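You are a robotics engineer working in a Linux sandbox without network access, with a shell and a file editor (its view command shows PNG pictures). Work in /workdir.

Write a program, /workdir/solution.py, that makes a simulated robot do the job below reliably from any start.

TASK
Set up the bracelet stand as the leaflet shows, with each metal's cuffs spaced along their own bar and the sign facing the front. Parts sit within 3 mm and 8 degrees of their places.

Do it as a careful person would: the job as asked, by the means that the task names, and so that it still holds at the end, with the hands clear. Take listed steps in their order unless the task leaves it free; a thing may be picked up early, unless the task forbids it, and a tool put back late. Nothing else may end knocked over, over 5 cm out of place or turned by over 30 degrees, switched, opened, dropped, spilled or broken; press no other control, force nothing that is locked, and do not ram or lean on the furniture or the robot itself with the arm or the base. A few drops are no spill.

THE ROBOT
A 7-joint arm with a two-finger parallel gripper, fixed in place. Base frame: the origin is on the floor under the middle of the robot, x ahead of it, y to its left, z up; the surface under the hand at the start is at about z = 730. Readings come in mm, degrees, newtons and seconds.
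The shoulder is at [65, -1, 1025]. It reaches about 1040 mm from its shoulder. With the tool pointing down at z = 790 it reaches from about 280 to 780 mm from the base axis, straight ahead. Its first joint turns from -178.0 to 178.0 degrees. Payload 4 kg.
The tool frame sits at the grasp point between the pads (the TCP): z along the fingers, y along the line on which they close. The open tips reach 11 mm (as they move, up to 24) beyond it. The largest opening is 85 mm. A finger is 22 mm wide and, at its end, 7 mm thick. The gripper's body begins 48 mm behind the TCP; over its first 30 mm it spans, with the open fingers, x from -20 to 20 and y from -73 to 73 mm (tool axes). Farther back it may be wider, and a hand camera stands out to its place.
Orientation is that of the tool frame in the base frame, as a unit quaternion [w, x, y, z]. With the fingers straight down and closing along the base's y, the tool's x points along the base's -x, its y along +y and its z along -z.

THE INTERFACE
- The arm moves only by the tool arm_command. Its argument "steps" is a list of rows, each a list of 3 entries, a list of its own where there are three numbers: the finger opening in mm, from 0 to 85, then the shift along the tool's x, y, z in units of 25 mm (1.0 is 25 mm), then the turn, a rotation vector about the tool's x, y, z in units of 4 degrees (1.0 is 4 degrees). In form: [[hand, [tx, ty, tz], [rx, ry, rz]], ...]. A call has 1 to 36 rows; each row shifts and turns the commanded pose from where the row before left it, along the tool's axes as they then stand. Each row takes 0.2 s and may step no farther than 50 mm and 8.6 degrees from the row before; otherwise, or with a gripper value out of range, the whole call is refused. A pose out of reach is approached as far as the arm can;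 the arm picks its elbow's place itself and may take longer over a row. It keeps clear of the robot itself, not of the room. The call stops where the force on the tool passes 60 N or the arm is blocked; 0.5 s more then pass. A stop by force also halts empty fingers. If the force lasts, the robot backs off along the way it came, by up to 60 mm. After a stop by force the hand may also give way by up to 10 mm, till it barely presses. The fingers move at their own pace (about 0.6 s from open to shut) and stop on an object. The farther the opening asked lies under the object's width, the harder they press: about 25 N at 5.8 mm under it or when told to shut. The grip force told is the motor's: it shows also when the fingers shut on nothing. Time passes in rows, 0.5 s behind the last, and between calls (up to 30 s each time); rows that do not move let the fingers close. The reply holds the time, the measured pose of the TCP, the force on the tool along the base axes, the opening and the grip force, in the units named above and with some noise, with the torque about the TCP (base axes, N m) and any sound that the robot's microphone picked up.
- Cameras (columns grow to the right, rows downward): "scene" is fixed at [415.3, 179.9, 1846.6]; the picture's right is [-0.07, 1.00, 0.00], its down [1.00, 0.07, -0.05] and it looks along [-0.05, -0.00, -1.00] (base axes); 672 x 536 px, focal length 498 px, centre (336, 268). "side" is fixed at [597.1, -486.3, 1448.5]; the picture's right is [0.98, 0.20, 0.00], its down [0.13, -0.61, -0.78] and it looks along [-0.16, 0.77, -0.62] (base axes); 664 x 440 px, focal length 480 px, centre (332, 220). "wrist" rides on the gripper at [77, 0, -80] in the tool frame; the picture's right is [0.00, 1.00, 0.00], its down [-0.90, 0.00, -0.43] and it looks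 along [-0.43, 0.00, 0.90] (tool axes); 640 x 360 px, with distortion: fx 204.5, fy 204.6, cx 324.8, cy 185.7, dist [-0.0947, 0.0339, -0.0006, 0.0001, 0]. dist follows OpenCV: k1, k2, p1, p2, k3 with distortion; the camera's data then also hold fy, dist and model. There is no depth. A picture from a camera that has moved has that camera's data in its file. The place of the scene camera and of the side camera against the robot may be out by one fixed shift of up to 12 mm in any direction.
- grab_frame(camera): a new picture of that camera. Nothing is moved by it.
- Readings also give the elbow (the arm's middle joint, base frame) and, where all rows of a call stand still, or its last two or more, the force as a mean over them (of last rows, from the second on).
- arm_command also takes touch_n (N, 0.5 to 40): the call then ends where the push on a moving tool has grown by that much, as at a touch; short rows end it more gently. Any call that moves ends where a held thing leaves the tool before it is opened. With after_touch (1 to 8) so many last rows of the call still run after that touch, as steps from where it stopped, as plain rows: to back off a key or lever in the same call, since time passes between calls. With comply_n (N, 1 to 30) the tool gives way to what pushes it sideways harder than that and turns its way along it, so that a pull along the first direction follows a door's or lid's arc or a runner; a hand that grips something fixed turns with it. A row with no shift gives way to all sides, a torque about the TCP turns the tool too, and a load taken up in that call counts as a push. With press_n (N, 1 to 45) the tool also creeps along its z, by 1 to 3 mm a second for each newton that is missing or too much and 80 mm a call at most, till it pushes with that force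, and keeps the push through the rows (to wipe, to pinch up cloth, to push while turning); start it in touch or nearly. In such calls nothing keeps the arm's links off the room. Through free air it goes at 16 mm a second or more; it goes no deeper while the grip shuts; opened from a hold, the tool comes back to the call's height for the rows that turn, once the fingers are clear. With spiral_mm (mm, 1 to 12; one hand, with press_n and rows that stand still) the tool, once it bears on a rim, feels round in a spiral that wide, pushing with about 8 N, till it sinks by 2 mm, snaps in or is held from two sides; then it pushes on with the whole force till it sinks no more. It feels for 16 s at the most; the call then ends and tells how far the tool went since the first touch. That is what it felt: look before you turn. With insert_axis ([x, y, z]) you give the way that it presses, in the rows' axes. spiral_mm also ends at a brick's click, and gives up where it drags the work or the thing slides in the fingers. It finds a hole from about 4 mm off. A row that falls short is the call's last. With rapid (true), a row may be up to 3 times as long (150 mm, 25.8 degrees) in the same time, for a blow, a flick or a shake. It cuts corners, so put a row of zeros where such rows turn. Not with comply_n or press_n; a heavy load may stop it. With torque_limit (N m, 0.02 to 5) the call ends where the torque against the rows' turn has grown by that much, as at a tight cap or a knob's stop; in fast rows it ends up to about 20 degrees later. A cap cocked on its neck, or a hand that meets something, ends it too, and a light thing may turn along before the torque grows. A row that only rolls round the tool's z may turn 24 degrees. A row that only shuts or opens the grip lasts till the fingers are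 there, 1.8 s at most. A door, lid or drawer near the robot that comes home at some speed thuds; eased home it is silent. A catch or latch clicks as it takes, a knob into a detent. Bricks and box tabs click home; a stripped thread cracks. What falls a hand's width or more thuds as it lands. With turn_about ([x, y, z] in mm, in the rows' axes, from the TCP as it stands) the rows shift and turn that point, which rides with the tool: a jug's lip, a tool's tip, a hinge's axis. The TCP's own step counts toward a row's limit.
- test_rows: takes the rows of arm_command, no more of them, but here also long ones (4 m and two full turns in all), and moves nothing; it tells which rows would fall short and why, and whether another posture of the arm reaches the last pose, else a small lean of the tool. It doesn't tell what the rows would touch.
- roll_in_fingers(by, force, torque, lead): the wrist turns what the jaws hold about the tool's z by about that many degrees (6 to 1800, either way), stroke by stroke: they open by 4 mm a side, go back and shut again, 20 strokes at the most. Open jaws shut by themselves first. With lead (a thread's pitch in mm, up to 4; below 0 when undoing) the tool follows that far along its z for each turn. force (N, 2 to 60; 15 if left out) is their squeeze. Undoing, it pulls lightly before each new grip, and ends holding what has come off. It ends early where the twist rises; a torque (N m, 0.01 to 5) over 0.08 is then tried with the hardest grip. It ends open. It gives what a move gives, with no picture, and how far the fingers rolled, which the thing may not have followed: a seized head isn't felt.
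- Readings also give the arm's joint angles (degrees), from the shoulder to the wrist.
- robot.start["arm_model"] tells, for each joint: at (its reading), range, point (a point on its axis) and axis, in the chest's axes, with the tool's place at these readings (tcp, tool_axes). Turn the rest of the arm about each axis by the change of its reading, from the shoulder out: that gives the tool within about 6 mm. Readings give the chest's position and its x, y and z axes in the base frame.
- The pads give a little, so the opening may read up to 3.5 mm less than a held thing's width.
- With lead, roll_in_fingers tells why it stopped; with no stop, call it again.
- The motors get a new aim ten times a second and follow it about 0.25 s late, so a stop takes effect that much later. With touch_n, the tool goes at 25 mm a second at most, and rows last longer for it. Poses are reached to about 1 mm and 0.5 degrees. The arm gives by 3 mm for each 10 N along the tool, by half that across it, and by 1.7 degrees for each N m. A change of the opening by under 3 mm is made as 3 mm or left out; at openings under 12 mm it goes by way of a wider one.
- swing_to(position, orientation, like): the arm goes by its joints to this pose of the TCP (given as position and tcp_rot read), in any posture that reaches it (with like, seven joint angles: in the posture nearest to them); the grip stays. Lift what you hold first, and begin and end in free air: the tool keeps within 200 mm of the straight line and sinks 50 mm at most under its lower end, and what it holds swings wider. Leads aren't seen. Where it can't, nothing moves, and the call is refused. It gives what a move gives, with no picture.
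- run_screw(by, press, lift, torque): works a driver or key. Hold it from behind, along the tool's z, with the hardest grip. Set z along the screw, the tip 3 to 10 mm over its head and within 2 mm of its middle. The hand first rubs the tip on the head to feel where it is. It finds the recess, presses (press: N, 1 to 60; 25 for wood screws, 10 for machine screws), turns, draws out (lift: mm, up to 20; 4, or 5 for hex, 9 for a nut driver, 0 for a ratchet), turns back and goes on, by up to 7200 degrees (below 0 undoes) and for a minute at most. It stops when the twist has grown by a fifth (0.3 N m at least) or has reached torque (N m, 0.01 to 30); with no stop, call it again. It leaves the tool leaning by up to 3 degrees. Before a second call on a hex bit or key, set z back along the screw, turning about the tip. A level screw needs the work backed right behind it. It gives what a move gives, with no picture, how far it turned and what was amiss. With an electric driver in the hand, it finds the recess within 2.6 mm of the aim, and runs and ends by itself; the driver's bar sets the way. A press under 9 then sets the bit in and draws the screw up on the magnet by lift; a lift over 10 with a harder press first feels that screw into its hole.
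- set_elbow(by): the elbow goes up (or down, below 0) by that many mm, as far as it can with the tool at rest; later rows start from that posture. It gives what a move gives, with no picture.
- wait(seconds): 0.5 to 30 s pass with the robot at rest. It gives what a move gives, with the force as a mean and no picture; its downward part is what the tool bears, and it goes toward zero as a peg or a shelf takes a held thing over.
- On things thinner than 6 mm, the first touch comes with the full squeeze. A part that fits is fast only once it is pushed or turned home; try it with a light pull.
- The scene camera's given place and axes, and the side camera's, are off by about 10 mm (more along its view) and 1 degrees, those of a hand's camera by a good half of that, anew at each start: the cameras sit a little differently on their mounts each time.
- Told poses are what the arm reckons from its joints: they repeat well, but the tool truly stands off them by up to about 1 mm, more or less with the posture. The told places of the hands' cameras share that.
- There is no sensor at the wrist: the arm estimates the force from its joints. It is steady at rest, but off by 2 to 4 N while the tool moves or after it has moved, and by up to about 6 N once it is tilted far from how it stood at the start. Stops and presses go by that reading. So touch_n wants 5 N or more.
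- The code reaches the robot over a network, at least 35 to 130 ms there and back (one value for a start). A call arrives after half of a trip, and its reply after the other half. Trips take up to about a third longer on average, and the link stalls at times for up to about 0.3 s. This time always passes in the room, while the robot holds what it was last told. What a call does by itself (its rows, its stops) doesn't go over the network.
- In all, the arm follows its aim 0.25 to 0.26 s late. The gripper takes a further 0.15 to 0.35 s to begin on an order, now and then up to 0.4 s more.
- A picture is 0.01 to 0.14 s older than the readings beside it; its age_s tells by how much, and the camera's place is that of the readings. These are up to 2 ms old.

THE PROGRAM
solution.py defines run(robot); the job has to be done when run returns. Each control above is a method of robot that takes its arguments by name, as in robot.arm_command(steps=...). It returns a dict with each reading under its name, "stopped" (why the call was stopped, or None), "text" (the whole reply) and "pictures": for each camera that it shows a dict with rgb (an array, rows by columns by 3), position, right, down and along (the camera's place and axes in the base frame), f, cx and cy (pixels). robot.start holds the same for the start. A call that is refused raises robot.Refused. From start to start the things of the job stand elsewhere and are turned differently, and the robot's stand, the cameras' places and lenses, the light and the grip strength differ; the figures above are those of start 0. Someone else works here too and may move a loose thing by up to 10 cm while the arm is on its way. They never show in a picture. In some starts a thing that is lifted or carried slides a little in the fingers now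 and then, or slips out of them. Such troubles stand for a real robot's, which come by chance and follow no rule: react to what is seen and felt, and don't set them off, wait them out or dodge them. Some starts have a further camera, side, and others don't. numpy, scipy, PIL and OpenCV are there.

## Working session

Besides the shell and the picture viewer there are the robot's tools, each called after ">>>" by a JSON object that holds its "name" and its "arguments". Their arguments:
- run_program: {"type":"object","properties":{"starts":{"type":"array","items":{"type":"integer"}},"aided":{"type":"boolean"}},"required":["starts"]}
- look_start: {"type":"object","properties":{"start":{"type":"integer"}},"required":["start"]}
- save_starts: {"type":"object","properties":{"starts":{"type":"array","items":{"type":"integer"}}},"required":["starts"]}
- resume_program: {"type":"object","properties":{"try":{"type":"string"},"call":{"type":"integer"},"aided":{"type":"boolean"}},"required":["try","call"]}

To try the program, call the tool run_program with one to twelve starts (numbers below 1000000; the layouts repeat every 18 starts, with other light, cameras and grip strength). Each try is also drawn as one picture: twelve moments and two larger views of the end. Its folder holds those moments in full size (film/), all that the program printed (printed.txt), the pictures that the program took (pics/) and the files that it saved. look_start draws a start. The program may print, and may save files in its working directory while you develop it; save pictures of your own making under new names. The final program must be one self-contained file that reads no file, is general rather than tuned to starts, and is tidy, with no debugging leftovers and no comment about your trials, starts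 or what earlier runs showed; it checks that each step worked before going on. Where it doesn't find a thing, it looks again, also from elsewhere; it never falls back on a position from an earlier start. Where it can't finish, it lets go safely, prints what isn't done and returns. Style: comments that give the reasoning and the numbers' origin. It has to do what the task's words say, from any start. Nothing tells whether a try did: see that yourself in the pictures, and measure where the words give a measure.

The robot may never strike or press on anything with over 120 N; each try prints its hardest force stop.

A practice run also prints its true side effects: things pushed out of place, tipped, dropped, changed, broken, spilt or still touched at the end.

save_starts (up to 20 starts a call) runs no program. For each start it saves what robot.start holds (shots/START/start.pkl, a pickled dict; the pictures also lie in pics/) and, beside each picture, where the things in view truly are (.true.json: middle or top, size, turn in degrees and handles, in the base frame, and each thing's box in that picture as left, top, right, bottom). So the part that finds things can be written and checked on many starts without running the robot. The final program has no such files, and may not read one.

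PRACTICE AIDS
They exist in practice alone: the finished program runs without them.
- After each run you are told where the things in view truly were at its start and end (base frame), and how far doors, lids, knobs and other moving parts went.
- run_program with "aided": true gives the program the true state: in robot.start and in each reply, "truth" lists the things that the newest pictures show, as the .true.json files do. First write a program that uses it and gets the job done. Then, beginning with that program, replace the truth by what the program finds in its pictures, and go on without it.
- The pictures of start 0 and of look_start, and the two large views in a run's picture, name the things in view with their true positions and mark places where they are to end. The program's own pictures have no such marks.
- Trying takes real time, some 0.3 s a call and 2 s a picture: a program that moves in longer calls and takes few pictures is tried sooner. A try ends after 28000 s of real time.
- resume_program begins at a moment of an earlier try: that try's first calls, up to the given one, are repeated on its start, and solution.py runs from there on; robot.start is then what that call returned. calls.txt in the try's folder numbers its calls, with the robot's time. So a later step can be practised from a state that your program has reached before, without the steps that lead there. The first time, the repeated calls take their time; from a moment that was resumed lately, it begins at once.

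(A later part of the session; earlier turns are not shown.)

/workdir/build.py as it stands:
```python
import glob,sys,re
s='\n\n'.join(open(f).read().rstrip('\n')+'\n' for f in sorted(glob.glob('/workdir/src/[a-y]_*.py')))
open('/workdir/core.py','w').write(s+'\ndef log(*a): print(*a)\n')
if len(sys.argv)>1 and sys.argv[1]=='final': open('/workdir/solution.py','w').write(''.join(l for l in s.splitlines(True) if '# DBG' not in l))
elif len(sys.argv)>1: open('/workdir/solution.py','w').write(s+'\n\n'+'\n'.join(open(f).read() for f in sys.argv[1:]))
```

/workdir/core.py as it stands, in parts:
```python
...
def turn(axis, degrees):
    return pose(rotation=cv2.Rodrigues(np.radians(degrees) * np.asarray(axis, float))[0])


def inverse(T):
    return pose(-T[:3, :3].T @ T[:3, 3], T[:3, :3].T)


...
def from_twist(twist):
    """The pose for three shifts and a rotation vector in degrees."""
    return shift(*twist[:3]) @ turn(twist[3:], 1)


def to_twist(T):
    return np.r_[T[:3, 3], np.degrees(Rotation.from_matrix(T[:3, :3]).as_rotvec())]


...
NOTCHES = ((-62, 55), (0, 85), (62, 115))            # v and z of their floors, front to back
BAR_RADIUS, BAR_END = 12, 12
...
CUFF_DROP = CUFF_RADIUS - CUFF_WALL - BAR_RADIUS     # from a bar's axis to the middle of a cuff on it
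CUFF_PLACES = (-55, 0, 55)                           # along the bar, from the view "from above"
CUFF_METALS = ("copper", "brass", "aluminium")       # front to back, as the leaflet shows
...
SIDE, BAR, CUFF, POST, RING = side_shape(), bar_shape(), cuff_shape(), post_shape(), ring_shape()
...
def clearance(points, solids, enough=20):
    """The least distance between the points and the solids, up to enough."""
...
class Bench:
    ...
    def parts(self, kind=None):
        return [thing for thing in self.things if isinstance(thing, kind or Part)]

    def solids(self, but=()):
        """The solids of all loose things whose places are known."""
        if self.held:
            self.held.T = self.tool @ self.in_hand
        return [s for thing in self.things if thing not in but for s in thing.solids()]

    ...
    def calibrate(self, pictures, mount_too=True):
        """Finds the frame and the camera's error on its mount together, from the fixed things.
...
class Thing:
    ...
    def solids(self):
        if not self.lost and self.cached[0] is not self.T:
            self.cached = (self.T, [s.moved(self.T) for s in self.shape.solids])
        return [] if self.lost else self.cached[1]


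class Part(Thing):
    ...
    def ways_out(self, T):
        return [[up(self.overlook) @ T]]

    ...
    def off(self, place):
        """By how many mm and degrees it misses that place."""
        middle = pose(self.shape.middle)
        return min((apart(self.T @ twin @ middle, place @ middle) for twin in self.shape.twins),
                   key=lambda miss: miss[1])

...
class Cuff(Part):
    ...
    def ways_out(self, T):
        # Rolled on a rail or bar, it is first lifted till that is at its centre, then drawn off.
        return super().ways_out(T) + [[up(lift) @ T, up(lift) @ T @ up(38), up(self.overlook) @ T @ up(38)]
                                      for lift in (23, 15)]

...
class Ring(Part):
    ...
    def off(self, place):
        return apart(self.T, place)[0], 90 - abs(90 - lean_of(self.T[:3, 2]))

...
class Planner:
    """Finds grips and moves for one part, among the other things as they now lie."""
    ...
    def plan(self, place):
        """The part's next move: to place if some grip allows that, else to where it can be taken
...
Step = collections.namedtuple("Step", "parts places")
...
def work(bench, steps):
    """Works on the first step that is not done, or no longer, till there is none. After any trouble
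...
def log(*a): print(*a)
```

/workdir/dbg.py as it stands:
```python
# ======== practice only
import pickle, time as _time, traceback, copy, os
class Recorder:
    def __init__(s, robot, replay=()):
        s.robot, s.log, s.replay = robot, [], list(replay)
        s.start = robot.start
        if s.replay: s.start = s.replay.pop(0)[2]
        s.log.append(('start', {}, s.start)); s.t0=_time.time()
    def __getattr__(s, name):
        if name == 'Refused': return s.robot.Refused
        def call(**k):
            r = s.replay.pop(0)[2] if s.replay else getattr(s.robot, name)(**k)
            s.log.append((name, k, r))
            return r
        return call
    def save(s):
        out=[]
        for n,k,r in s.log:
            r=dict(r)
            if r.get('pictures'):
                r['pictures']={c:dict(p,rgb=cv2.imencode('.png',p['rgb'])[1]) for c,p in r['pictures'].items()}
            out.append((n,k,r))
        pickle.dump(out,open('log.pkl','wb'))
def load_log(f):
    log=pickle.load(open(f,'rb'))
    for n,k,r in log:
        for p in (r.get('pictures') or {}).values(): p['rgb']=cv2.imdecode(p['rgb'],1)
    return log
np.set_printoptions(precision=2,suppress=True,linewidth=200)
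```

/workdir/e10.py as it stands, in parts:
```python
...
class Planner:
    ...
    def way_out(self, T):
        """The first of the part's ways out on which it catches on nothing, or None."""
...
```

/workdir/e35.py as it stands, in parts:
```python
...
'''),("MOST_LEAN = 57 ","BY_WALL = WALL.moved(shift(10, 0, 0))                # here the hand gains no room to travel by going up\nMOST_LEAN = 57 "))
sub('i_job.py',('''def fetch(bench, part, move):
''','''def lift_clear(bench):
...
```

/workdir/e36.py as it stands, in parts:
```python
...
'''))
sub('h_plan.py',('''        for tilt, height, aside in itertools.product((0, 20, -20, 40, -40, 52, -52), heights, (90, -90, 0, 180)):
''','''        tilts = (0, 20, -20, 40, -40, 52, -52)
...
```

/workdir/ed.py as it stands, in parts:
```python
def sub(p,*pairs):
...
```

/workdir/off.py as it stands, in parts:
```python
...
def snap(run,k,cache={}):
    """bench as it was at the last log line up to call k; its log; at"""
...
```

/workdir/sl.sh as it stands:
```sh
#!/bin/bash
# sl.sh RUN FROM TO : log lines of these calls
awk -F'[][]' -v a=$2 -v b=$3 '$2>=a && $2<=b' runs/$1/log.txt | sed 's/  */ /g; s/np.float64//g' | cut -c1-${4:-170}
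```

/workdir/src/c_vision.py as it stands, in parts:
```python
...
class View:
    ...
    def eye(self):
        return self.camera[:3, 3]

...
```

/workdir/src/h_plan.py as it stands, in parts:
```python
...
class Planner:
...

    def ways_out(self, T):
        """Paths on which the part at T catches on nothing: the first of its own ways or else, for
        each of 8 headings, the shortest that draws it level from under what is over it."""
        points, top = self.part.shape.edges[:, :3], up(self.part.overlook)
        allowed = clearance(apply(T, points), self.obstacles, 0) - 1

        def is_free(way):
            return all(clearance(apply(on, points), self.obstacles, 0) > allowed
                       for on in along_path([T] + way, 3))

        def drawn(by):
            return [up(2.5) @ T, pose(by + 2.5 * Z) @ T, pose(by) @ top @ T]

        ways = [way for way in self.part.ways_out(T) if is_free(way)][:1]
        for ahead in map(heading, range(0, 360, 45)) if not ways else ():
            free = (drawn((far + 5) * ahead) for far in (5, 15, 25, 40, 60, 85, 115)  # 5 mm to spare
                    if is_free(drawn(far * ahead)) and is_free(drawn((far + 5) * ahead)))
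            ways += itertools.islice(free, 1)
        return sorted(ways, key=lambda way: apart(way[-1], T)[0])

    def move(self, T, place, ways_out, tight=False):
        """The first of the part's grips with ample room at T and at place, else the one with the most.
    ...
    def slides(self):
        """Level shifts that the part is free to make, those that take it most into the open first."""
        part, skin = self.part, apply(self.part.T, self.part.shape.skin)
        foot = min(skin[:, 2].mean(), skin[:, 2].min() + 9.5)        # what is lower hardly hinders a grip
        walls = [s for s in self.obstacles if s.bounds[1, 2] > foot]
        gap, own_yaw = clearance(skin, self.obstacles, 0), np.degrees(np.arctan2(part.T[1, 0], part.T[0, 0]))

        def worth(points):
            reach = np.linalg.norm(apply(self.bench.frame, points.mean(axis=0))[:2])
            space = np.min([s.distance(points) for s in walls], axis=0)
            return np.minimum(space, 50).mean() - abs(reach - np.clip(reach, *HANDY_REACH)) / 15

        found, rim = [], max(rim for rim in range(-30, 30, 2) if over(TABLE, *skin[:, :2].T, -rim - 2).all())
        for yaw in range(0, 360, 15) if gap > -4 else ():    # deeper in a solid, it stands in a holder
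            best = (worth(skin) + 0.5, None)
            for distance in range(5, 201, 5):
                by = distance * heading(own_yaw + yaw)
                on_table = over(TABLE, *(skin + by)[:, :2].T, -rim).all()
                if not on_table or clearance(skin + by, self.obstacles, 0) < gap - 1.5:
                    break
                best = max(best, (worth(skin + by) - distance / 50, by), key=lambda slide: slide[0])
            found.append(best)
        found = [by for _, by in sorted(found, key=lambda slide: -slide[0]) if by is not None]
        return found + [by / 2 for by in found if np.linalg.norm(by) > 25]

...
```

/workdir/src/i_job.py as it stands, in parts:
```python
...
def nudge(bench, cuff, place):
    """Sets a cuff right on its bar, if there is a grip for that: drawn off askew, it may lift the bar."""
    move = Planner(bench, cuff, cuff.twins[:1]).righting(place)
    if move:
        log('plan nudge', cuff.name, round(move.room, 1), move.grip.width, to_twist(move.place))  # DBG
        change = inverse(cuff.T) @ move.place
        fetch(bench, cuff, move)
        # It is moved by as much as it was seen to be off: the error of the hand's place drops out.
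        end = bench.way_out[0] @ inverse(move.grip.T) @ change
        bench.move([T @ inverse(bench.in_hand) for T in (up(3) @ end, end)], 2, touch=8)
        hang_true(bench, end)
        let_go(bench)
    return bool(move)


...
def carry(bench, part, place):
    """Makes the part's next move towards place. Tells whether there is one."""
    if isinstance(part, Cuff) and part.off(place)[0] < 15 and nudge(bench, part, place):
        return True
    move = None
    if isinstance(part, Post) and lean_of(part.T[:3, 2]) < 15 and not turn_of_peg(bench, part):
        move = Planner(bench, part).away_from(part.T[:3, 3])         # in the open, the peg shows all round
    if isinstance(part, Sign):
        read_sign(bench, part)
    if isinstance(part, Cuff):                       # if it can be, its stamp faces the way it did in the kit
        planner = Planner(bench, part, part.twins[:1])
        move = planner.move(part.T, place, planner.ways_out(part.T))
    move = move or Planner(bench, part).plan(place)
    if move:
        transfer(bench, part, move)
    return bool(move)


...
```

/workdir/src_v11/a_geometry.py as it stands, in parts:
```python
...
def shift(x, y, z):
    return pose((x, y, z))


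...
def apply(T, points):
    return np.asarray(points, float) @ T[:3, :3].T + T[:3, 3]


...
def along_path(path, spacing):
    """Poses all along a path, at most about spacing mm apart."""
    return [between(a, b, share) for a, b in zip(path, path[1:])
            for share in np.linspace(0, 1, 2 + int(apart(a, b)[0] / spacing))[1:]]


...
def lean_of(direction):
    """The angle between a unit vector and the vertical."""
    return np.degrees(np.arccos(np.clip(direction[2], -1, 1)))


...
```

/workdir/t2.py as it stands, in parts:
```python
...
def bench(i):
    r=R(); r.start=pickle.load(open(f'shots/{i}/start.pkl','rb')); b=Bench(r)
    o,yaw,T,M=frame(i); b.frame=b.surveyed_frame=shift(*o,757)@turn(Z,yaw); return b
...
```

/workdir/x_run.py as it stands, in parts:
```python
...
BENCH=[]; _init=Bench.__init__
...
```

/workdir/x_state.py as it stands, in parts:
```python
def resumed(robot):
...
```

```bash
cd /workdir && grep -n -E "TROUBLE|stock|plan|sunk|slid|touch " runs/041_start147/log.txt | sed 's/  */ /g; s/np.float64//g' | cut -c1-150 | head -70
```

```text
4:[27] stock 0.91 [ 0.14 -0.33 -0.49 -0.01 -0.07 -0.04]
14:[67] plan side 4.8 9 1 [100. 0. 0. 0. 0. 0.]
18:[75] TROUBLE the side slipped out of the fingers [-328.97 78.33 135. ] 191.5
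19:[85] stock 0.92 [-0.08 0.41 0.52 -0.08 -0.02 0.03]
22:[93] plan side 4.8 9 1 [100. 0. 0. 0. 0. 0.]
29:[101] slid [-2.14 0.19 12.76 -0.01 -0.26 0.12]
30:[101] sunk 12.3
39:[120] slid [-0.07 0.07 1.22 -0.06 -3.22 0.17]
42:[137] plan side 4.8 9 1 [-100. 0. 0. 0. 0. 0.]
50:[167] plan bar 4.7 24 1 [ 0. -62. 61. 0. 0. 0.]
58:[193] plan bar 4.7 24 1 [ 0. 0. 91. 0. 0. 0.]
63:[204] TROUBLE the bar slipped out of the fingers [-220.66 84.45 187.24] 429.4
64:[213] stock 0.78 [-0.14 -0.05 -0.57 -0.04 0.04 -0.02]
67:[221] plan bar 4.2 24 1 [ 0. 0. 91. 0. 0. 180.]
75:[248] plan bar 4.7 24 1 [ 0. 62. 121. 0. 0. 0.]
83:[273] plan aluminium cuff 4.2 13 1 [-55. 62. 105.8 0. 0. 0. ]
87:[280] TROUBLE the aluminium cuff slipped out of the fingers [334.82 -95.59 87.72] 586.3
88:[290] stock 0.86 [-0.17 0.36 -0.08 0.11 -0.06 0.02]
91:[303] plan aluminium cuff 4.8 13 3 [-55. 62. 105.8 0. 0. 0. ]
95:[311] TROUBLE the aluminium cuff slipped out of the fingers [334.96 -74.38 92.37] 667.2
96:[321] stock 0.87 [-0.04 -0.01 -0.15 0.04 0.01 0.02]
99:[332] plan aluminium cuff 0.9 13 3 [-218.9 18.86 10.64 -125.97 -51.17 21.61]
104:[341] slid [-0.53 -0.06 1.27 -0. -1.66 0.04]
105:[342] TROUBLE the aluminium cuff slipped out of the fingers [382.01 -6.97 208.08] 763.2
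106:[352] stock 0.24 [ 7.4 16.68 0.71 0.02 0.08 2.35]
114:[399] stock 0.88 [-0.1 0.14 -0.35 0.02 -0.02 -0.01]
117:[408] plan aluminium cuff -0.7 13 1 [-209.79 90.39 10.3 163.57 -41.6 -4.2 ]
122:[418] slid [-0.22 -0.01 1.94 -0.02 -0.24 0.02]
126:[427] plan aluminium cuff 4.4 13 1 [-209.87 29.58 10.33 27.04 -175.48 -17.75]
132:[438] slid [ 0.02 0.05 0.48 -0.01 -2.67 -0.03]
135:[443] plan aluminium cuff 0.9 4.1 1 [-208.44 21.56 -11.5 35.18 -84.92 35.18]
141:[459] slid [ 0.28 0.47 1.5 -0.29 0.95 -0.16]
145:[468] plan aluminium cuff 3.6 4.1 1 [-210. 30. 6.27 0. 0. 180. ]
147:[472] TROUBLE the aluminium cuff is not where it was [-199.47 -2.64 70.83] 1136.0
148:[483] stock 0.76 [ 0.46 -0.5 0.2 -0.13 0. 0.02]
155:[519] plan aluminium cuff 4.2 58 1 [335. -70. 16.8 0. 0. 180. ]
161:[534] slid [-4.55 0.79 0.4 -0.19 0.78 -0.25]
164:[539] plan aluminium cuff 4.2 13 1 [-55. 62. 105.8 0. 0. 0. ]
170:[553] slid [ 0.16 0.03 -0.27 0.09 2.82 0.04]
175:[572] plan nudge aluminium cuff 4.3 58 [-55. 62. 105.8 -0. -0. -0. ]
184:[603] plan aluminium cuff 4.4 13 1 [ 0. 62. 105.8 0. 0. 0. ]
196:[644] plan nudge aluminium cuff 4.5 13 [ 0. 62. 105.8 -0. -0. 0. ]
205:[671] plan aluminium cuff 4.5 13 1 [ 55. 62. 105.8 0. 0. 0. ]
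215:[702] plan brass cuff 4.6 13 3 [-210. 20. 6.27 -0. -0. -135. ]
221:[717] slid [-1.41 0.04 -1.45 -0.01 -2.11 0.04]
224:[722] plan brass cuff 4.4 13 1 [-55. 0. 75.8 0. 0. 0. ]
230:[735] slid [-0.1 0.09 0.68 0.01 -2.13 0.06]
235:[753] plan brass cuff 4.9 13 1 [ 0. 0. 75.8 0. 0. 0. ]
248:[790] plan brass cuff 4.8 13 1 [55. 0. 75.8 0. 0. 0. ]
254:[804] slid [ 0.39 -0.17 -1.33 -0.04 1.57 -0.03]
260:[822] plan copper cuff 4.8 13 1 [-55. -62. 45.8 0. 0. 0. ]
272:[858] plan nudge copper cuff 5.0 13 [-55. -62. 45.8 -0. 0. 0. ]
280:[897] plan copper cuff 4.8 13 1 [ 0. -62. 45.8 0. 0. 0. ]
294:[951] plan copper cuff 4.7 13 1 [ 55. -62. 45.8 0. 0. 0. ]
306:[999] plan post 4.7 16.6 1 [-210. 10. -5. 0. 0. 180.]
315:[1033] plan post 4.6 16.6 1 [160. -40. 0. 0. 0. 0.]
325:[1073] plan brass ring 1.2 22 1 [ 160. -40. 14.7 -0. -0. -105. ]
333:[1092] plan silver ring 4.7 22 1 [160. -40. 23.1 0. 0. 75. ]
345:[1119] plan sign 4.6 6 1 [ 0. -103.7 -12. 0. 0. 0. ]
```

View /workdir/runs/041_start147/film.png

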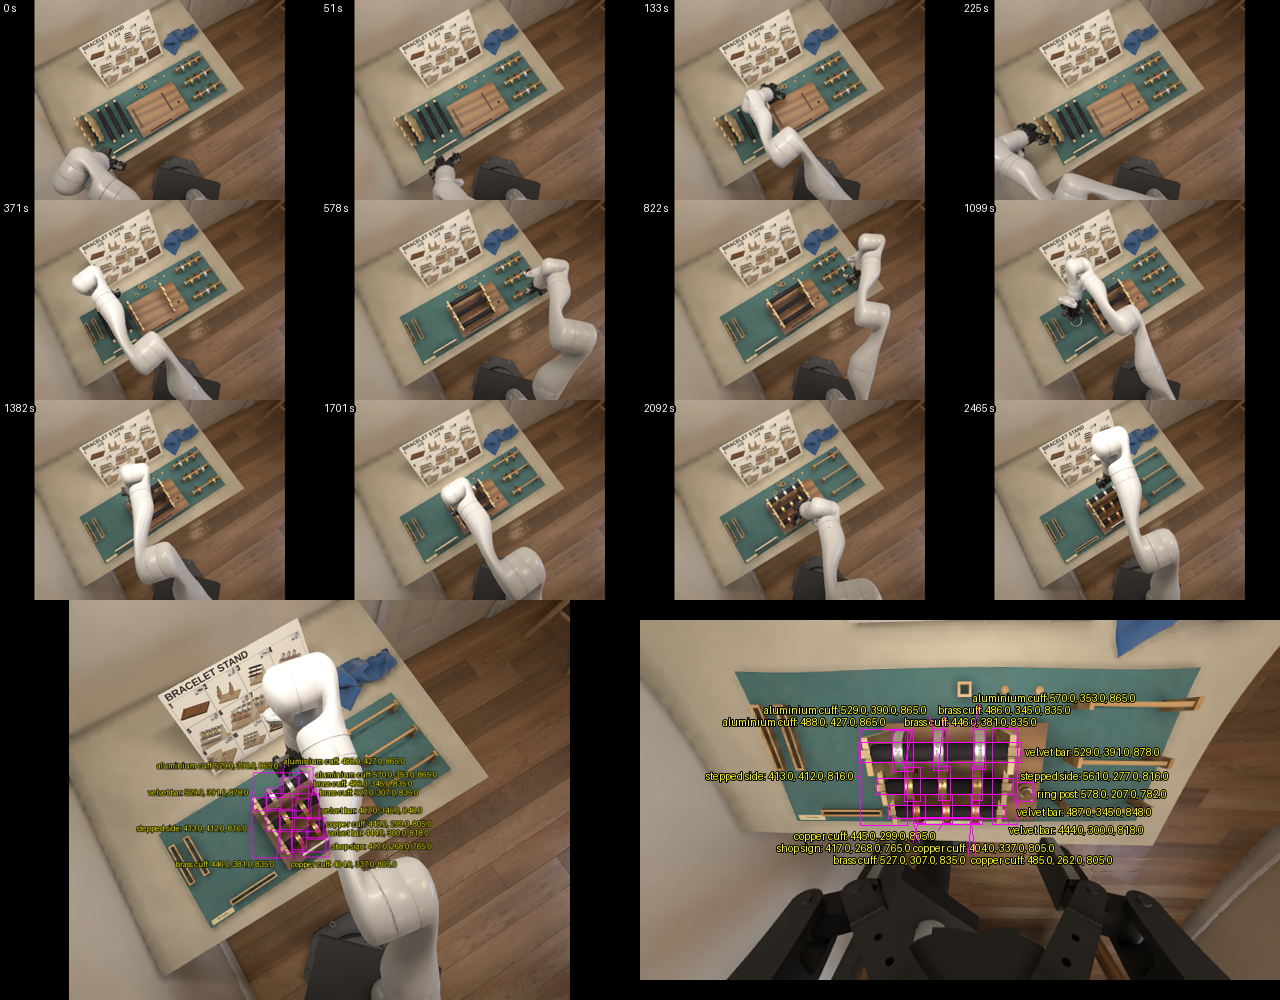

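```bash
cd /workdir && ./sl.sh 041_start147 273 352; cat t72.py; OMP_NUM_THREADS=1 python3 t72.py 041_start147 332 344
```

```text
[273] inspect bar [-0.19 -0.81 1.11 0.28 0.09 -0.03] 0.87 609 0.87 [0.88 0.88 0.87 0.88 0.87 0.87]
[273] plan aluminium cuff 4.2 13 1 [-55. 62. 105.8 0. 0. 0. ]
[275] aluminium cuff at [334.56 -70.02 17.13 -0.02 1.24 -0.53] moved [ 0.32 -0.08 0.06 0.01 1.16 -0.12] 0.84
[277] down False [-0.62 -0.27 -0.15 0. -0.22 0.02] [-1.0, -0.6, -0.2] [1.2, 52.0, -3.1, 74.2, 2.1, 55.0, 40.0]
[279] in hand [-0.03 0.39 -1.44 0.04 -0.25 0.29] 0.82 51 12.8
[280] TROUBLE the aluminium cuff slipped out of the fingers [334.82 -95.59 87.72] 586.3
[290] stock 0.86 [-0.17 0.36 -0.08 0.11 -0.06 0.02]
[290] still at aluminium cuff [(335.0, -71.0, 20.0, 0.33), (336.0, -75.0, -2.0, 0.15)]
[303] confirm aluminium cuff [335.2 -72.18 17.53 0.2 54.45 169.8 ] 0.75 0.36 3 0.0
[303] plan aluminium cuff 4.8 13 3 [-55. 62. 105.8 0. 0. 0. ]
[306] aluminium cuff at [335.26 -72.01 17.39 -35.54 0.22 -1.61] moved [ 0.06 0.22 -0.02 0.01 0.05 0.12] 0.8
[308] down False [ 0.12 0.47 -0.28 0.12 -0.1 -0.02] [-1.9, -1.4, 2.2] [9.3, 64.0, -0.7, 47.8, 12.1, 85.7, 30.8]
[310] in hand [ 0.05 -0.1 0.11 0.05 0.74 -0.22] 0.87 46 12.8
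[311] TROUBLE the aluminium cuff slipped out of the fingers [334.96 -74.38 92.37] 667.2
[321] stock 0.87 [-0.04 -0.01 -0.15 0.04 0.01 0.02]
[321] still at aluminium cuff [(336.0, -71.0, 17.0, 0.33)]
[332] confirm aluminium cuff [ 336.44 -71.68 17.52 -134.14 0.92 -0.42] 0.68 0.34 3 0.3
[332] plan aluminium cuff 0.9 13 3 [-218.9 18.86 10.64 -125.97 -51.17 21.61]
[335] aluminium cuff at [ 335.94 -72. 17.69 -134.36 1.16 0.32] moved [-0.5 0.11 -0.36 -0.23 -0.46 0.4 ] 0.83
[337] down False [ 0.45 0.5 0.41 -0.02 0.2 0.16] [-1.1, 0.8, 0.0] [-11.3, 48.4, -16.0, 86.7, -6.3, 32.1, 50.9]
[339] in hand [ 0.61 0.04 -1.67 0. 4.05 -0.04] 0.62 26 12.8
[341] in hand [ 0.14 -0.01 -0.38 -0. 2.39 0. ] 0.72 29 12.8
[341] slid [-0.53 -0.06 1.27 -0. -1.66 0.04]
[342] TROUBLE the aluminium cuff slipped out of the fingers [382.01 -6.97 208.08] 763.2
[352] stock 0.24 [ 7.4 16.68 0.71 0.02 0.08 2.35]
[352] still at aluminium cuff [(350.0, -82.0, 23.0, 0.12), (349.0, -55.0, 28.0, 0.04)]
[352] search aluminium cuff (0, 90, 76) [(385.0, -15.0, 19.0, 0.1), (401.0, 2.0, 6.0, 0.08), (336.0, -112.0, -9.0, 0.07), (404.0, -16.0, -16.0, 0.04)]
[352] search aluminium cuff (15, 30, 45, 60) [(375.0, -67.0, 2.0, 0.07), (357.0, -43.0, 2.0, 0.06), (406.0, -8.0, 1.0, 0.03), (340.0, -110.0, -16.0, 0.03)]
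[352] recheck brass cuff [382.7 -69.86 16.93] 0.15 226
import pickle,sys,numpy as np
from core import *
np.set_printoptions(precision=1,suppress=True,linewidth=200)
run=sys.argv[1]; a,z=int(sys.argv[2]),int(sys.argv[3])
lg=pickle.load(open(f'runs/{run}/log.pkl','rb')); S=pickle.load(open(f'runs/{run}/snaps.pkl','rb')); F=inverse(S[min(S)]['surveyed'])
for k in range(a,min(z+1,len(lg))):
    n,kw,r=lg[k]
    if 'position' in r: print(k,n[:5],len(kw.get('steps',[])),kw['steps'][0][0] if 'steps' in kw else '',kw.get('touch_n',''),r['clock'],apply(F,r['position']),'w',r['gripper_width'],r['gripper_force'],r['ft_force'],np.round(r['joint angles']).astype(int),(r['stopped'] or '')[:70],[l[:80] for l in r['text'].split('\n') if 'sound' in l or 'heard' in l])
    else: print(k,n)
332 grab_frame
333 arm_c 1 85.0  746.0 [317.8 -64.6  87.9] w 85.3 0.0 [-1.8, -0.8, -0.1] [  2  53  12  64 -30  73 -58]  []
334 arm_c 20 25.0  750.6 [336.  -52.6 110.3] w 25.6 0.1 [-0.4, 0.6, -1.1] [-11  42 -16  85  -6  39  49]  []
335 grab_frame
336 arm_c 5 25.0 8 753.5 [336.4 -54.4  55.1] w 25.6 0.0 [-0.9, 0.9, -1.0] [-11  48 -16  87  -6  33  51]  []
337 arm_c 2 25.0 8 754.5 [336.9 -53.4  47.6] w 25.6 0.0 [-1.1, 0.8, 0.0] [-11  48 -16  87  -6  32  51]  []
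338 arm_c 1 0.0  755.7 [337.  -53.5  47.8] w 12.8 28.2 [-0.7, 0.6, 1.0] [-12  48 -16  86  -6  32  51]  []
339 grab_frame
340 arm_c 11 0.0 7 761.3 [381.5  -8.9 108.9] w 12.8 27.3 [-2.2, -0.1, -3.3] [ -9  50 -14  68  -6  48  48]  []
341 grab_frame
342 arm_c 6 0.0  763.2 [382.   -6.9 208. ] w 0.0 22.5 [0.2, 0.1, -0.2] [ -8  45 -14  59  -5  62  45] stopped in row 6: the held thing left the tool; the commanded pose is  []
343 arm_c 16 85.0  767.0 [389.2 -29.5 192.3] w 85.3 0.1 [-1.0, 0.0, 0.3] [  6  56  11  34  -9  90 -45]  []
344 grab_frame
```

```bash
cd /workdir && cat mont.py; cat > t78.py <<'EOF'
from off import *
run=sys.argv[1]; a,z=map(int,sys.argv[2:4])
lg=load_log(f'runs/{run}/log.pkl')
ims=[]
for k in range(a,z+1):
    if lg[k][0]=='grab_frame':
        im=lg[k][2]['pictures']['wrist']['rgb'][...,::-1].copy()
        im=cv2.resize(im[40:340,170:490],None,fx=1.5,fy=1.5,interpolation=cv2.INTER_CUBIC)
        cv2.putText(im,str(k),(5,20),0,0.7,(255,255,0),2); ims.append(im)
while len(ims)%3: ims.append(ims[0]*0)
cv2.imwrite('v_a.png',np.vstack([np.hstack(ims[i:i+3]) for i in range(0,len(ims),3)]))
EOF
OMP_NUM_THREADS=1 python3 t78.py 041_start147 322 346
```

```text
import sys, cv2, numpy as np
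def mont(files, out, cols=3, scale=1.0):
    ims=[cv2.imread(f) if isinstance(f,str) else f for f in files]
    ims=[cv2.resize(i,None,fx=scale,fy=scale,interpolation=cv2.INTER_AREA if scale<1 else cv2.INTER_CUBIC) for i in ims]
    h=max(i.shape[0] for i in ims); w=max(i.shape[1] for i in ims)
    rows=(len(ims)+cols-1)//cols
    M=np.zeros((rows*h,cols*w,3),np.uint8)
    for k,i in enumerate(ims):
        M[(k//cols)*h:(k//cols)*h+i.shape[0],(k%cols)*w:(k%cols)*w+i.shape[1]]=i
    cv2.imwrite(out,M)
if __name__=="__main__":
    mont(sys.argv[4:],sys.argv[1],int(sys.argv[2]),float(sys.argv[3]))
```

View /workdir/v_a.png

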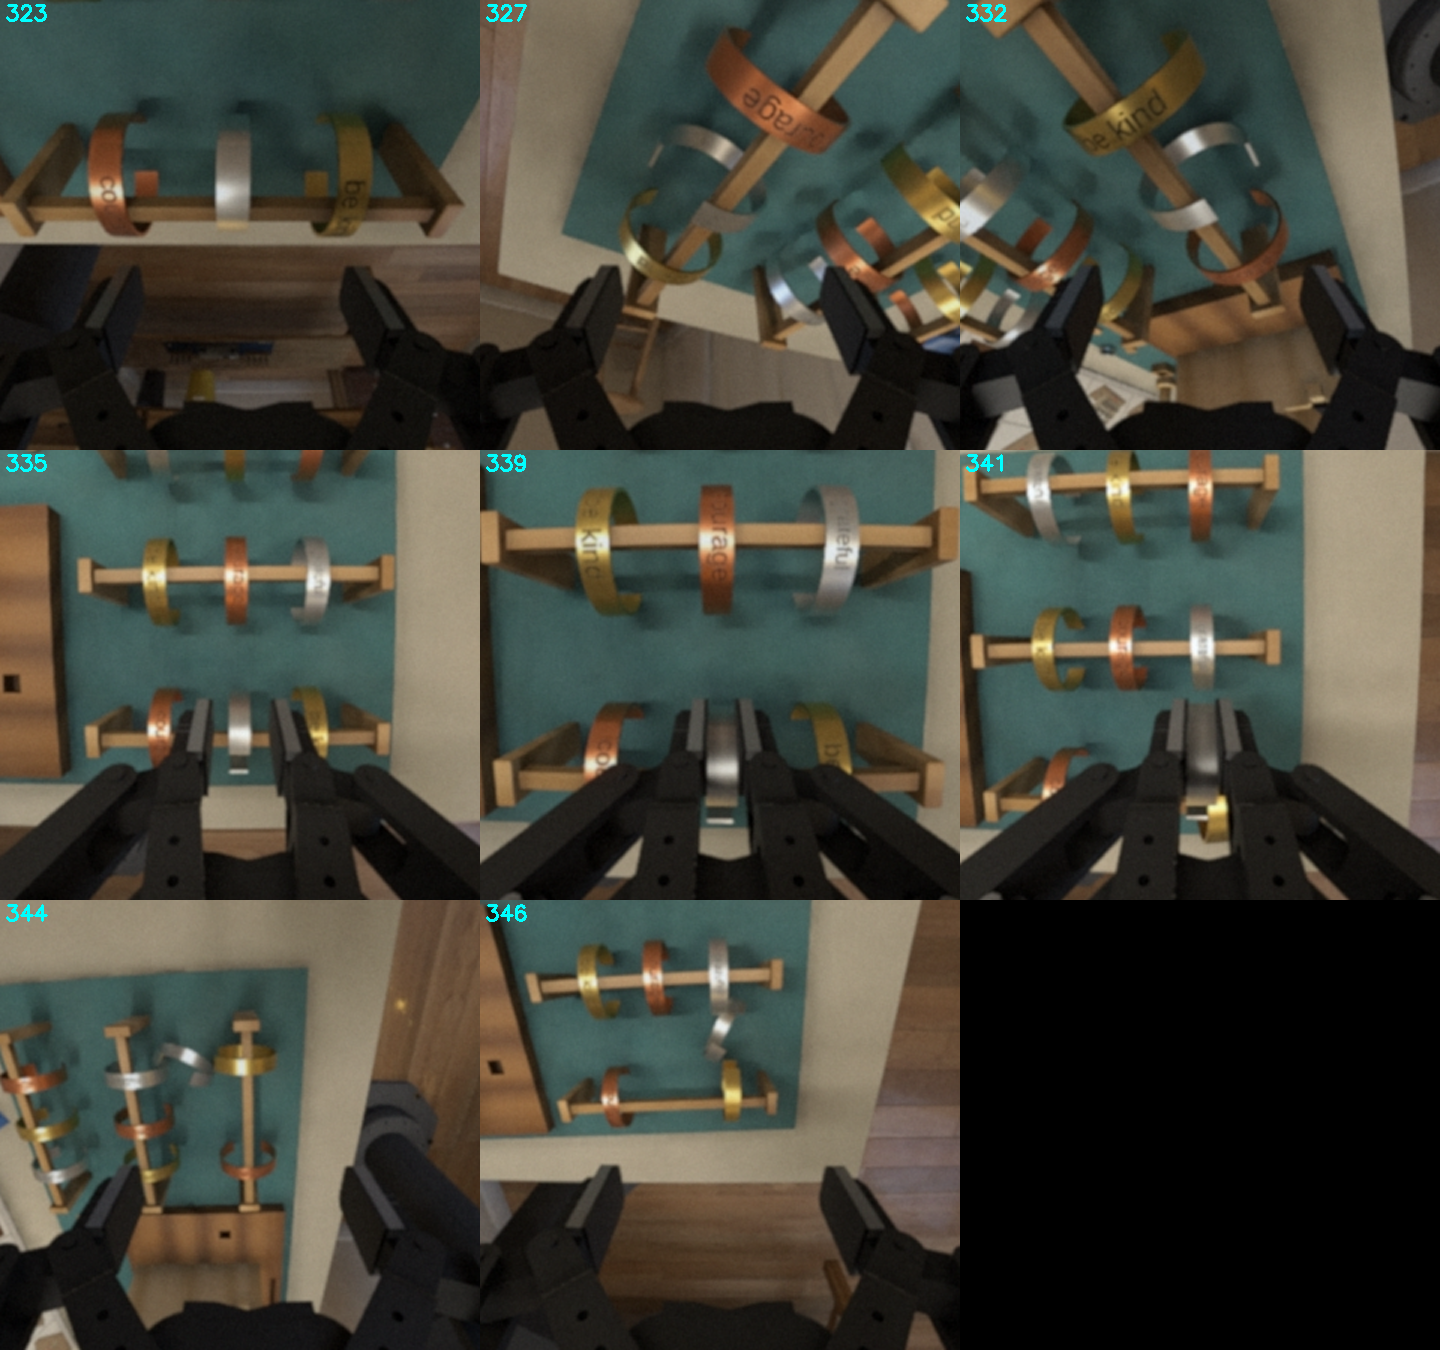

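```bash
cd /workdir && cat > t79.py <<'EOF'
from off import *
b,lg,at=snap('041_start147',335)
F=b.surveyed_frame
for k in (335,339,341,344,346):
    at(k); b.frame=b.surveyed_frame=F
    p=lg[k][2]['pictures']['wrist']
    res=[]
    for st in (np.eye(4),from_twist(np.array([7.4,16.7,0,0,0,2.35]))):
        b.frame=b.surveyed_frame=F@st
        s=b.calibrate([p],mount_too=False)
        res.append((round(s,2),to_twist(inverse(F)@b.frame)))
    print(k,*res)
    b.frame=b.surveyed_frame=F
for k in (280,311,340,342): print(k,lg[k][2]['text'][:700].replace('\n',' | ')); print(np.round([[*r[1],*r[2]] for r in lg[k][1]['steps']],2)[:,:3].tolist())
EOF
OMP_NUM_THREADS=1 python3 t79.py; sed -n 1,60p src/b_kit.py
```

```text
335 (np.float64(0.9), array([ 0.26, -0.33,  0.76,  0.02,  0.11, -0.02])) (np.float64(0.25), array([ 0.12, 13.27,  0.22,  0.02,  0.05,  0.14]))
339 (np.float64(0.83), array([ 0.55, -0.29,  0.68,  0.  ,  0.08, -0.02])) (np.float64(0.14), array([-0.49, 12.65, -0.24, -0.05,  0.01,  1.19]))
341 (np.float64(0.92), array([ 0.36, -0.02,  0.62,  0.04,  0.09, -0.02])) (np.float64(0.23), array([ 0.26, 23.43,  0.18,  0.02,  0.01,  0.  ]))
344 (np.float64(0.31), array([ 4.47, 22.71, -3.06,  0.01,  0.03, -0.55])) (np.float64(0.89), array([ 7.29, 16.91,  0.48,  0.03, -0.  ,  2.29]))
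346 (np.float64(0.13), array([ 8.27,  7.56, -4.31,  0.01, -0.01, -1.21])) (np.float64(0.89), array([ 7.42, 16.44,  0.68,  0.03,  0.06,  2.36]))
280 clock: 586.3 | position: [638.7, 33.2, 844.3] | tcp_rot: [-0.008, 0.926, 0.378, -0.002] | ft_force: [0.1, -0.2, -0.2] | moment: [-0.05, -0.1, -0.02] | gripper_width: 0.0 | gripper_force: 21.2 | joint angles: [1.0, 47.5, -3.5, 72.2, 2.0, 60.9, 40.1] | elbow: [370.0, 0.0, 1309.0] | joints allow a turn about the tool's z of: [250.0, -170.0] | chest position: [0.1, 0.1, 1024.9] | chest axes: [[1.0, 0.0, 0.0], [0.0, 1.0, 0.0], [0.0, 0.0, 1.0]] | stopped in row 6: the held thing left the tool; the commanded pose is now the measured one
[[0.0, -0.01, -0.41], [0.0, -0.01, -0.41], [0.0, -0.01, -0.41], [0.0, -0.01, -0.41], [0.0, -0.01, -0.41], [0.0, -0.01, -0.41]]
311 clock: 667.2 | position: [653.4, 48.3, 849.3] | tcp_rot: [0.069, 0.915, 0.363, -0.162] | ft_force: [-1.7, -2.2, 1.1] | moment: [0.15, -0.41, -0.08] | gripper_width: 0.0 | gripper_force: 21.4 | joint angles: [10.1, 63.3, -0.7, 40.4, 11.8, 93.3, 31.6] | elbow: [431.1, 61.0, 1214.0] | joints allow a turn about the tool's z of: [220.0, -150.0] | chest position: [0.1, 0.1, 1024.9] | chest axes: [[1.0, 0.0, 0.0], [0.0, 1.0, 0.0], [0.0, 0.0, 1.0]] | stopped in row 5: the held thing left the tool; the commanded pose is now the measured one
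[[-0.16, -0.01, -0.41], [-0.16, -0.01, -0.41], [0.1, -0.0, -0.43], [0.12, -0.0, -0.43], [0.12, -0.0, -0.43], [-0.02, 0.0, -0.42], [-0.16, 0.0, -0.42], [-0.16, 0.0, -0.42], [-0.16, 0.0, -0.42]]
340 clock: 761.3 | position: [732.6, 61.4, 865.5] | tcp_rot: [-0.075, 0.912, 0.367, 0.165] | ft_force: [-2.2, -0.1, -3.3] | moment: [0.15, -0.33, -0.04] | gripper_width: 12.8 | gripper_force: 27.3 | joint angles: [-8.9, 50.2, -14.5, 68.2, -5.5, 48.1, 47.8] | elbow: [377.0, -55.1, 1296.0] | joints allow a turn about the tool's z of: [250.0, -160.0] | chest position: [0.1, 0.1, 1024.9] | chest axes: [[1.0, 0.0, -0.0001], [0.0, 1.0, 0.0], [0.0001, 0.0, 1.0]]
[[0.26, 0.23, -0.01], [0.31, 0.32, 0.11], [0.31, 0.32, 0.11], [0.31, 0.32, 0.11], [0.31, 0.32, 0.11], [0.29, 0.27, 0.03], [0.16, -0.0, -0.43], [0.16, -0.0, -0.43], [0.16, -0.0, -0.43], [0.16, -0.0, -0.43], [0.16, -0.0, -0.43]]
342 clock: 763.2 | position: [734.6, 62.5, 964.6] | tcp_rot: [-0.07, 0.913, 0.368, 0.163] | ft_force: [0.2, 0.1, -0.2] | moment: [-0.01, 0.05, -0.03] | gripper_width: 0.0 | gripper_force: 22.5 | joint angles: [-7.6, 45.0, -13.8, 58.8, -4.9, 62.3, 44.6] | elbow: [353.0, -44.9, 1322.9] | joints allow a turn about the tool's z of: [240.0, -150.0] | chest position: [0.1, 0.1, 1024.9] | chest axes: [[1.0, 0.0, 0.0], [0.0, 1.0, 0.0], [0.0, 0.0, 1.0]] | stopped in row 6: the held thing left the tool; the commanded pose is now the measured one
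[[0.12, -0.0, -0.33], [0.25, -0.01, -0.65], [0.37, -0.01, -0.98], [0.37, -0.01, -0.98], [0.25, -0.01, -0.65], [0.12, -0.0, -0.33]]
# ---------------------------------------------------------------- the kit

MAT_Z, TABLE_Z = -18, -27
TABLE_HEIGHT = 730                                   # in the robot's frame, as the task gives it
TABLE = ((0, 215, TABLE_Z), (1134, 780))             # middle of the top, size
MAT = ((35, 30, MAT_Z), (860, 320))
BOARD = ((35, -10, 0), (320, 210))
SLOT_U, SLOT_SIZE = 100, (10, 121)
SIGN_V, SIGN_SLOT_SIZE = -103.7, (141.4, 7)
HOLE, HOLE_SIZE = (160, -40), (14.8, 14.8)
TAB_DEPTH, PEG_DEPTH, SIGN_DEPTH = 13.5, 13, 12
NOTCHES = ((-62, 55), (0, 85), (62, 115))            # v and z of their floors, front to back
BAR_RADIUS, BAR_END = 12, 12
CUFF_RADIUS, CUFF_WALL, CUFF_WIDTH = 29, 1.8, 13
CUFF_GAP = 64                                        # degrees of its round that are open, at the bottom
CUFF_DROP = CUFF_RADIUS - CUFF_WALL - BAR_RADIUS     # from a bar's axis to the middle of a cuff on it
CUFF_PLACES = (-55, 0, 55)                           # along the bar, from the view "from above"
CUFF_METALS = ("copper", "brass", "aluminium")       # front to back, as the leaflet shows
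FLANGE_TOP, RING_HEIGHT = 10.5, 8.4
RACK_V, RACK_U, RAIL_TOP = (-70, 30, 130), (246, 424), 44
RACK_PLACES = (287, 335, 383)
SIDE_HOLDERS = ((-329, 70), (-377, 70))
BAR_PLACES = ((-167, 60), (-222, 60), (-277, 60))
SIGN_HOLDER, HOLDER_TOP = (-237, -102), -8
HALF_TURN = (np.eye(4), turn(Z, 180))


def side_shape():
    outline = [(-85, 0), (-60, 0), (-60, -TAB_DEPTH), (60, -TAB_DEPTH), (60, 0), (85, 0)]
    solids = [box((0, 0, -TAB_DEPTH / 2), (9, 120, TAB_DEPTH))]
    for (v, floor), (front, back) in zip(NOTCHES[::-1], ((31, 85), (-31, 31), (-85, -31))):
        top = floor + 15
        outline += [(back, top), (v + 9, top), (v + 6.5, top - 2.5), (v + 6.5, floor),
                    (v - 6.5, floor), (v - 6.5, top - 2.5), (v - 9, top), (front, top)]
        solids += [link((front, floor / 2), (back, floor / 2), floor, 9),
                   link((front, floor + 7.5), (v - 8, floor + 7.5), 15, 9),
                   link((v + 8, floor + 7.5), (back, floor + 7.5), 15, 9)]
    return Shape([prism_edges(outline, 9)], solids)


def bar_shape():
    velvet = lathe_edges([(0, -94), (BAR_RADIUS, -94), (BAR_RADIUS, 94), (0, 94)], 5)
    ends = [((s * 103, 0, 0), (18, BAR_END, BAR_END)) for s in (-1, 1)]
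    return Shape([moved_edges(turn(Y, 90), velvet)] + [box_edges(*end, 2) for end in ends],
                 [cylinder((0, 0, 0), BAR_RADIUS, 188, True)] + [box(*end) for end in ends],
                 [half @ turn(X, roll) for half in HALF_TURN for roll in (0, 90, 180, 270)])


def cuff_shape():
    def arc(radius, count):
        angles = np.radians(np.linspace(-90 + CUFF_GAP / 2, 270 - CUFF_GAP / 2, count))
        return radius * np.c_[np.cos(angles), np.sin(angles)]

    outline = np.vstack([arc(CUFF_RADIUS, 45), arc(CUFF_RADIUS - CUFF_WALL, 45)[::-1]])
    middle = arc(CUFF_RADIUS - CUFF_WALL / 2, 15)
    solids = [link(a, b, 1.2, CUFF_WIDTH) for a, b in zip(middle, middle[1:])]
    return Shape([prism_edges(outline, CUFF_WIDTH, creases=False)], solids, HALF_TURN)


def post_shape():
```

```bash
cd /workdir && grep -n "def clearance" -A22 src/a_geometry.py; cat > t80.py <<'EOF'
from off import *
b,lg,at=snap('041_start147',332)
c=[p for p in b.parts(Cuff) if lean_of(p.T[:3,2])>60][0]
P=Planner(b,c); t=time.time(); W=P.ways_out(c.T); print(time.time()-t)
others=[s for o in b.parts(Cuff) if o is not c for s in o.solids()]
for w in W:
    print((w[-1]-c.T)[:3,3],'least gap to other cuffs',round(min(clearance(apply(on,CUFF.edges[:,:3]),others) for on in along_path([c.T]+w,1)),2))
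t=time.time(); m=P.plan(shift(-55,62,105.8)); print(time.time()-t, m and (m.room,(m.way_out[-1]-c.T)[:3,3],to_twist(m.place)))
EOF
OMP_NUM_THREADS=1 python3 t80.py
```

```text
Traceback (most recent call last):
  File "/workdir/t80.py", line 3, in <module>
    c=[p for p in b.parts(Cuff) if lean_of(p.T[:3,2])>60][0]
      ~~~~~~~~~~~~~~~~~~~~~~~~~~~~~~~~~~~~~~~~~~~~~~~~~~~^^^
IndexError: list index out of range
```

```bash
cd /workdir && grep -n "def clearance" -B1 -A22 src/*.py | cut -d- -f3- ; sed -i "s/snap('041_start147',332)/snap('041_start147',335)/" t80.py; OMP_NUM_THREADS=1 python3 t80.py
```

```text
src/b_kit.py:175:def clearance(points, solids, enough=20):
    """The least distance between the points and the solids, up to enough."""
    columns, bounds = points.T.copy(), np.reshape([solid.bounds for solid in solids], (-1, 2, 3))
    gaps = np.maximum(bounds[:, 0] - columns.max(axis=1), columns.min(axis=1) - bounds[:, 1]).max(axis=1)
    least = enough
    for k in np.argsort(gaps):
        if gaps[k] > max(least, 0):
            break
        near = within(columns, bounds[k], max(least, 0))
        if near.any():
            least = min(least, solids[k].distance(points[near]).min())
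    return least
0.3180205821990967
[ 0. 45. 62.] least gap to other cuffs -0.6
[-45.96  45.96  62.  ] least gap to other cuffs -0.59
[45.96 45.96 62.  ] least gap to other cuffs -0.6
15.629567861557007 (np.float64(0.8604319726636629), array([45.96, 45.96, 62.  ]), array([-218.9 ,   18.86,   10.64, -125.97,  -51.17,   21.61]))
```

```bash
cd /workdir && cat > e37.py <<'EOF'
from ed import sub
sub('h_plan.py',('''    def ways_out(self, T):
''','''    def gaps(self, points):
        """How deep the points lie in the obstacles, below zero, and how near to each other cuff:
        a cuff's wall is too thin to get deep into."""
        cuffs = [cuff for cuff in self.bench.parts(Cuff) if cuff is not self.part]
        return np.r_[clearance(points, self.obstacles, 0), [clearance(points, c.solids(), 2) for c in cuffs]]

    def ways_out(self, T):
'''),('''        allowed = clearance(apply(T, points), self.obstacles, 0) - 1
''','''        allowed = self.gaps(apply(T, points)) - 1
'''),('''            return all(clearance(apply(on, points), self.obstacles, 0) > allowed
                       for on in along_path([T] + way, 3))
''','''            return all(np.all(self.gaps(apply(on, points)) > allowed) for on in along_path([T] + way, 3))
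'''),('''            free = (drawn((far + 5) * ahead) for far in (5, 15, 25, 40, 60, 85, 115)  # 5 mm to spare
''','''            free = (drawn((far + 5) * ahead) for far in (5, 15, 25, 35, 45, 60, 85, 115)  # 5 mm to spare
'''),('''        gap, own_yaw = clearance(skin, self.obstacles, 0), np.degrees(np.arctan2(part.T[1, 0], part.T[0, 0]))
''','''        gaps, own_yaw = self.gaps(skin), np.degrees(np.arctan2(part.T[1, 0], part.T[0, 0]))
'''),("if gap > -4 else ():    # deeper","if gaps[0] > -4 else ():    # deeper"),
("clearance(skin + by, self.obstacles, 0) < gap - 1.5","np.any(self.gaps(skin + by) < gaps - 1.5)"))
sub('i_job.py',('''    """Sets a cuff right on its bar, if there is a grip for that: drawn off askew, it may lift the bar."""
''','''    """Sets a cuff right on its bar or rail, if there is a grip for that: drawn off askew, it may catch."""
'''),('''        move = planner.move(part.T, place, planner.ways_out(part.T))
''','''        move = planner.move(part.T, place, planner.ways_out(part.T))
        rack = min(part.racks, key=part.off)
        distance, roll = part.off(rack)
        if not move and distance < 15 and roll > 20 and nudge(bench, part, rack):
            return True
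'''))
EOF
python3 e37.py && python3 build.py && OMP_NUM_THREADS=1 python3 t80.py; cat mkstate.py; ls x_*.py; cat t6.py
```

```text
0.634429931640625
[ 0. 40. 62.] least gap to other cuffs 4.2
14.897136926651001 (np.float64(1.41422197550559), array([ 0., 40., 62.]), array([-218.9 ,   18.86,   10.64, -125.97,  -51.17,   21.61]))
"""mkstate.py RUN K -> x_state.py with resume(robot) giving a bench as at that call"""
from off import *
run,k=sys.argv[1],int(sys.argv[2])
b,lg,at=snap(run,k)
L=lambda a:None if a is None else np.asarray(a).tolist()
st=lg[0][2]
keep={x:st[x] for x in ('arm_model','chest position','chest axes','position','tcp_rot')}
open('x_state.py','w').write(f'''
def resumed(robot):
    b=Bench.__new__(Bench); b.robot=robot
    class R: start=dict(robot.start,**{keep!r})
    b.arm=Arm(R); b.arm.robot=robot; b.arm.note(robot.wait(seconds=0.5)); b.arm.opening=float(round(b.arm.width))
    b.told_mount=np.array({L(b.told_mount)}); b.mount_error=np.array({L(b.mount_error)})
    b.frame=np.array({L(b.frame)}); b.surveyed_frame=np.array({L(b.surveyed_frame)})
    b.held=b.grip=b.in_hand=b.as_seen=b.load=b.way_out=None; b.things=[]
    for c,n,T,lost in {[(type(t).__name__,t.name,L(t.T),t.lost) for t in b.things]!r}:
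        t=Thing(n,LEAFLET,np.array(T)) if c=='Thing' else globals()[c](n,np.array(T)); t.lost=lost; b.things.append(t)
    return b
''')
for t in b.things: print(t.name,t.T[:3,3].round(0),t.lost)
x_cuff.py
x_drop.py
x_fine.py
x_mess.py
x_post.py
x_run.py
x_sign.py
x_state.py
x_state116.py
x_survey.py
x_truth_only.py
x_views.py
from t2 import *
np.set_printoptions(precision=1,suppress=True)
def scene(i):
    b=bench(i)
    L,PT,c=pickle.load(open(f'v/s{i}.pkl','rb'))
    sides=[Side('s',shift(*p,-4.5)) for p in SIDE_HOLDERS]
    bars=[Bar('b',shift(u,60,-6)@turn(Z,90)) for u in (-167,-222,-277)]
    cf=[Cuff('c',T) for T in Cuff.racks]
    cuffs=[cf[k] for k in (1,5,6, 2,3,7, 0,4,8)]
    sign=Sign('sign',shift(*SIGN_HOLDER,-18)); post=Post('p',PT); rings=[Ring('r',T) for T,_ in c[:2]]
    parts=sides+bars+cuffs+[post]+rings+[sign]
    b.things=parts+[Thing('l',LEAFLET,L)]
    goals=[shift(100,0,0),shift(-100,0,0)]+[shift(0,v,z+6) for v,z in NOTCHES]+[shift(u,v,z+6-15.2) for v,z in NOTCHES[::-1] for u in CUFF_PLACES]+[shift(*HOLE,0),shift(*HOLE,14),shift(*HOLE,22),shift(0,SIGN_V,-12)]
    return b,parts,goals
if __name__=='__main__':
  for i in map(int,sys.argv[1:]):
    t0=time.time(); b,parts,goals=scene(i); out=[]
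    for p,g in zip(parts,goals):
        m=plan(b,p,g)
        if m is None: out.append(f'{p.name}:NONE'); p.T=g; continue
        out.append(f'{p.name}:{m.room:.1f}/{lean_of_hand(p.T@m.grip.T):.0f}'+('*' if apart(m.place,g)[0]>1 else '')+('' if m.grip.width in (9,24,13,16.6,22,6) else 'W')); p.T=g
    print(i,' '.join(out),round(time.time()-t0),flush=True)
```

```bash
cd /workdir && cat x_cuff.py; OMP_NUM_THREADS=1 python3 mkstate.py 041_start147 335 | grep cuff; cat > x_rail.py <<'EOF'
def run(robot):
    global REC
    REC=Recorder(robot)
    try:
        b=resumed(REC); BENCH[:]=[b]
        log('survey',1,to_twist(b.surveyed_frame),to_twist(b.mount_error))
        def step_of(k):
            v,floor=NOTCHES[k]
            row=sorted([c for c in b.parts(Cuff) if c.name.startswith(CUFF_METALS[k])],key=lambda c:c.T[1,3])
            return Step(row,[shift(u,v,floor+BAR_END/2-CUFF_DROP) for u in CUFF_PLACES])
        s=step_of(2); work(b,[Step(s.parts[:1],s.places[:1])])
        for k,j,roll in ((1,0,-80),(1,1,120),(1,2,60),(0,1,-110)):
            s=step_of(k) if j==0 or k==0 else s
            c=s.parts[j]; rack=min(c.racks,key=c.off)
            for n in range(4):
                if c.off(rack@turn(X,roll))[1]>10:
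                    tw=c.twins; c.twins=tw[:1]; nudge(b,c,rack@turn(X,roll)); c.twins=tw
            log('=== ROLLED',c.name,roll,to_twist(c.T)); c.lost=True; c.aims=[]
            work(b,[Step([c],[s.places[j]])])
    except Exception: traceback.print_exc(file=__import__('sys').stdout)
    REC.save()
EOF
python3 build.py dbg.py x_state.py x_rail.py
```

```text
def cuff_steps(b):
    steps=[]
    for k in (2,1,0):
        (v,floor)=NOTCHES[k]; row=sorted([t for t in b.things if t.name==CUFF_METALS[k]+' cuff'],key=lambda c:c.T[1,3])
        hanging = floor + BAR_END / 2 + BAR_RADIUS + CUFF_WALL - CUFF_RADIUS
        steps.append(Step(row,[shift(u,v,hanging) for u in CUFF_PLACES]))
    return steps
def run(robot):
    b=resumed(robot); BENCH[:]=[b]
    log('survey',1,to_twist(b.surveyed_frame),to_twist(b.mount_error))
    work(b,cuff_steps(b)); leave(b)
    r=robot.grab_frame(camera='wrist'); T=r['truth']; T=T if isinstance(T,list) else T['things']
    print([t['tilt'] for t in T if 'cuff' in t['name']])
copper cuff [286. -70.  17.] False
aluminium cuff [336. -72.  18.] False
brass cuff [383. -70.  17.] False
brass cuff [287.  30.  17.] False
copper cuff [334.  30.  17.] False
aluminium cuff [383.  30.  17.] False
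aluminium cuff [287. 130.  17.] False
brass cuff [335. 130.  17.] False
copper cuff [383. 130.  17.] False
```

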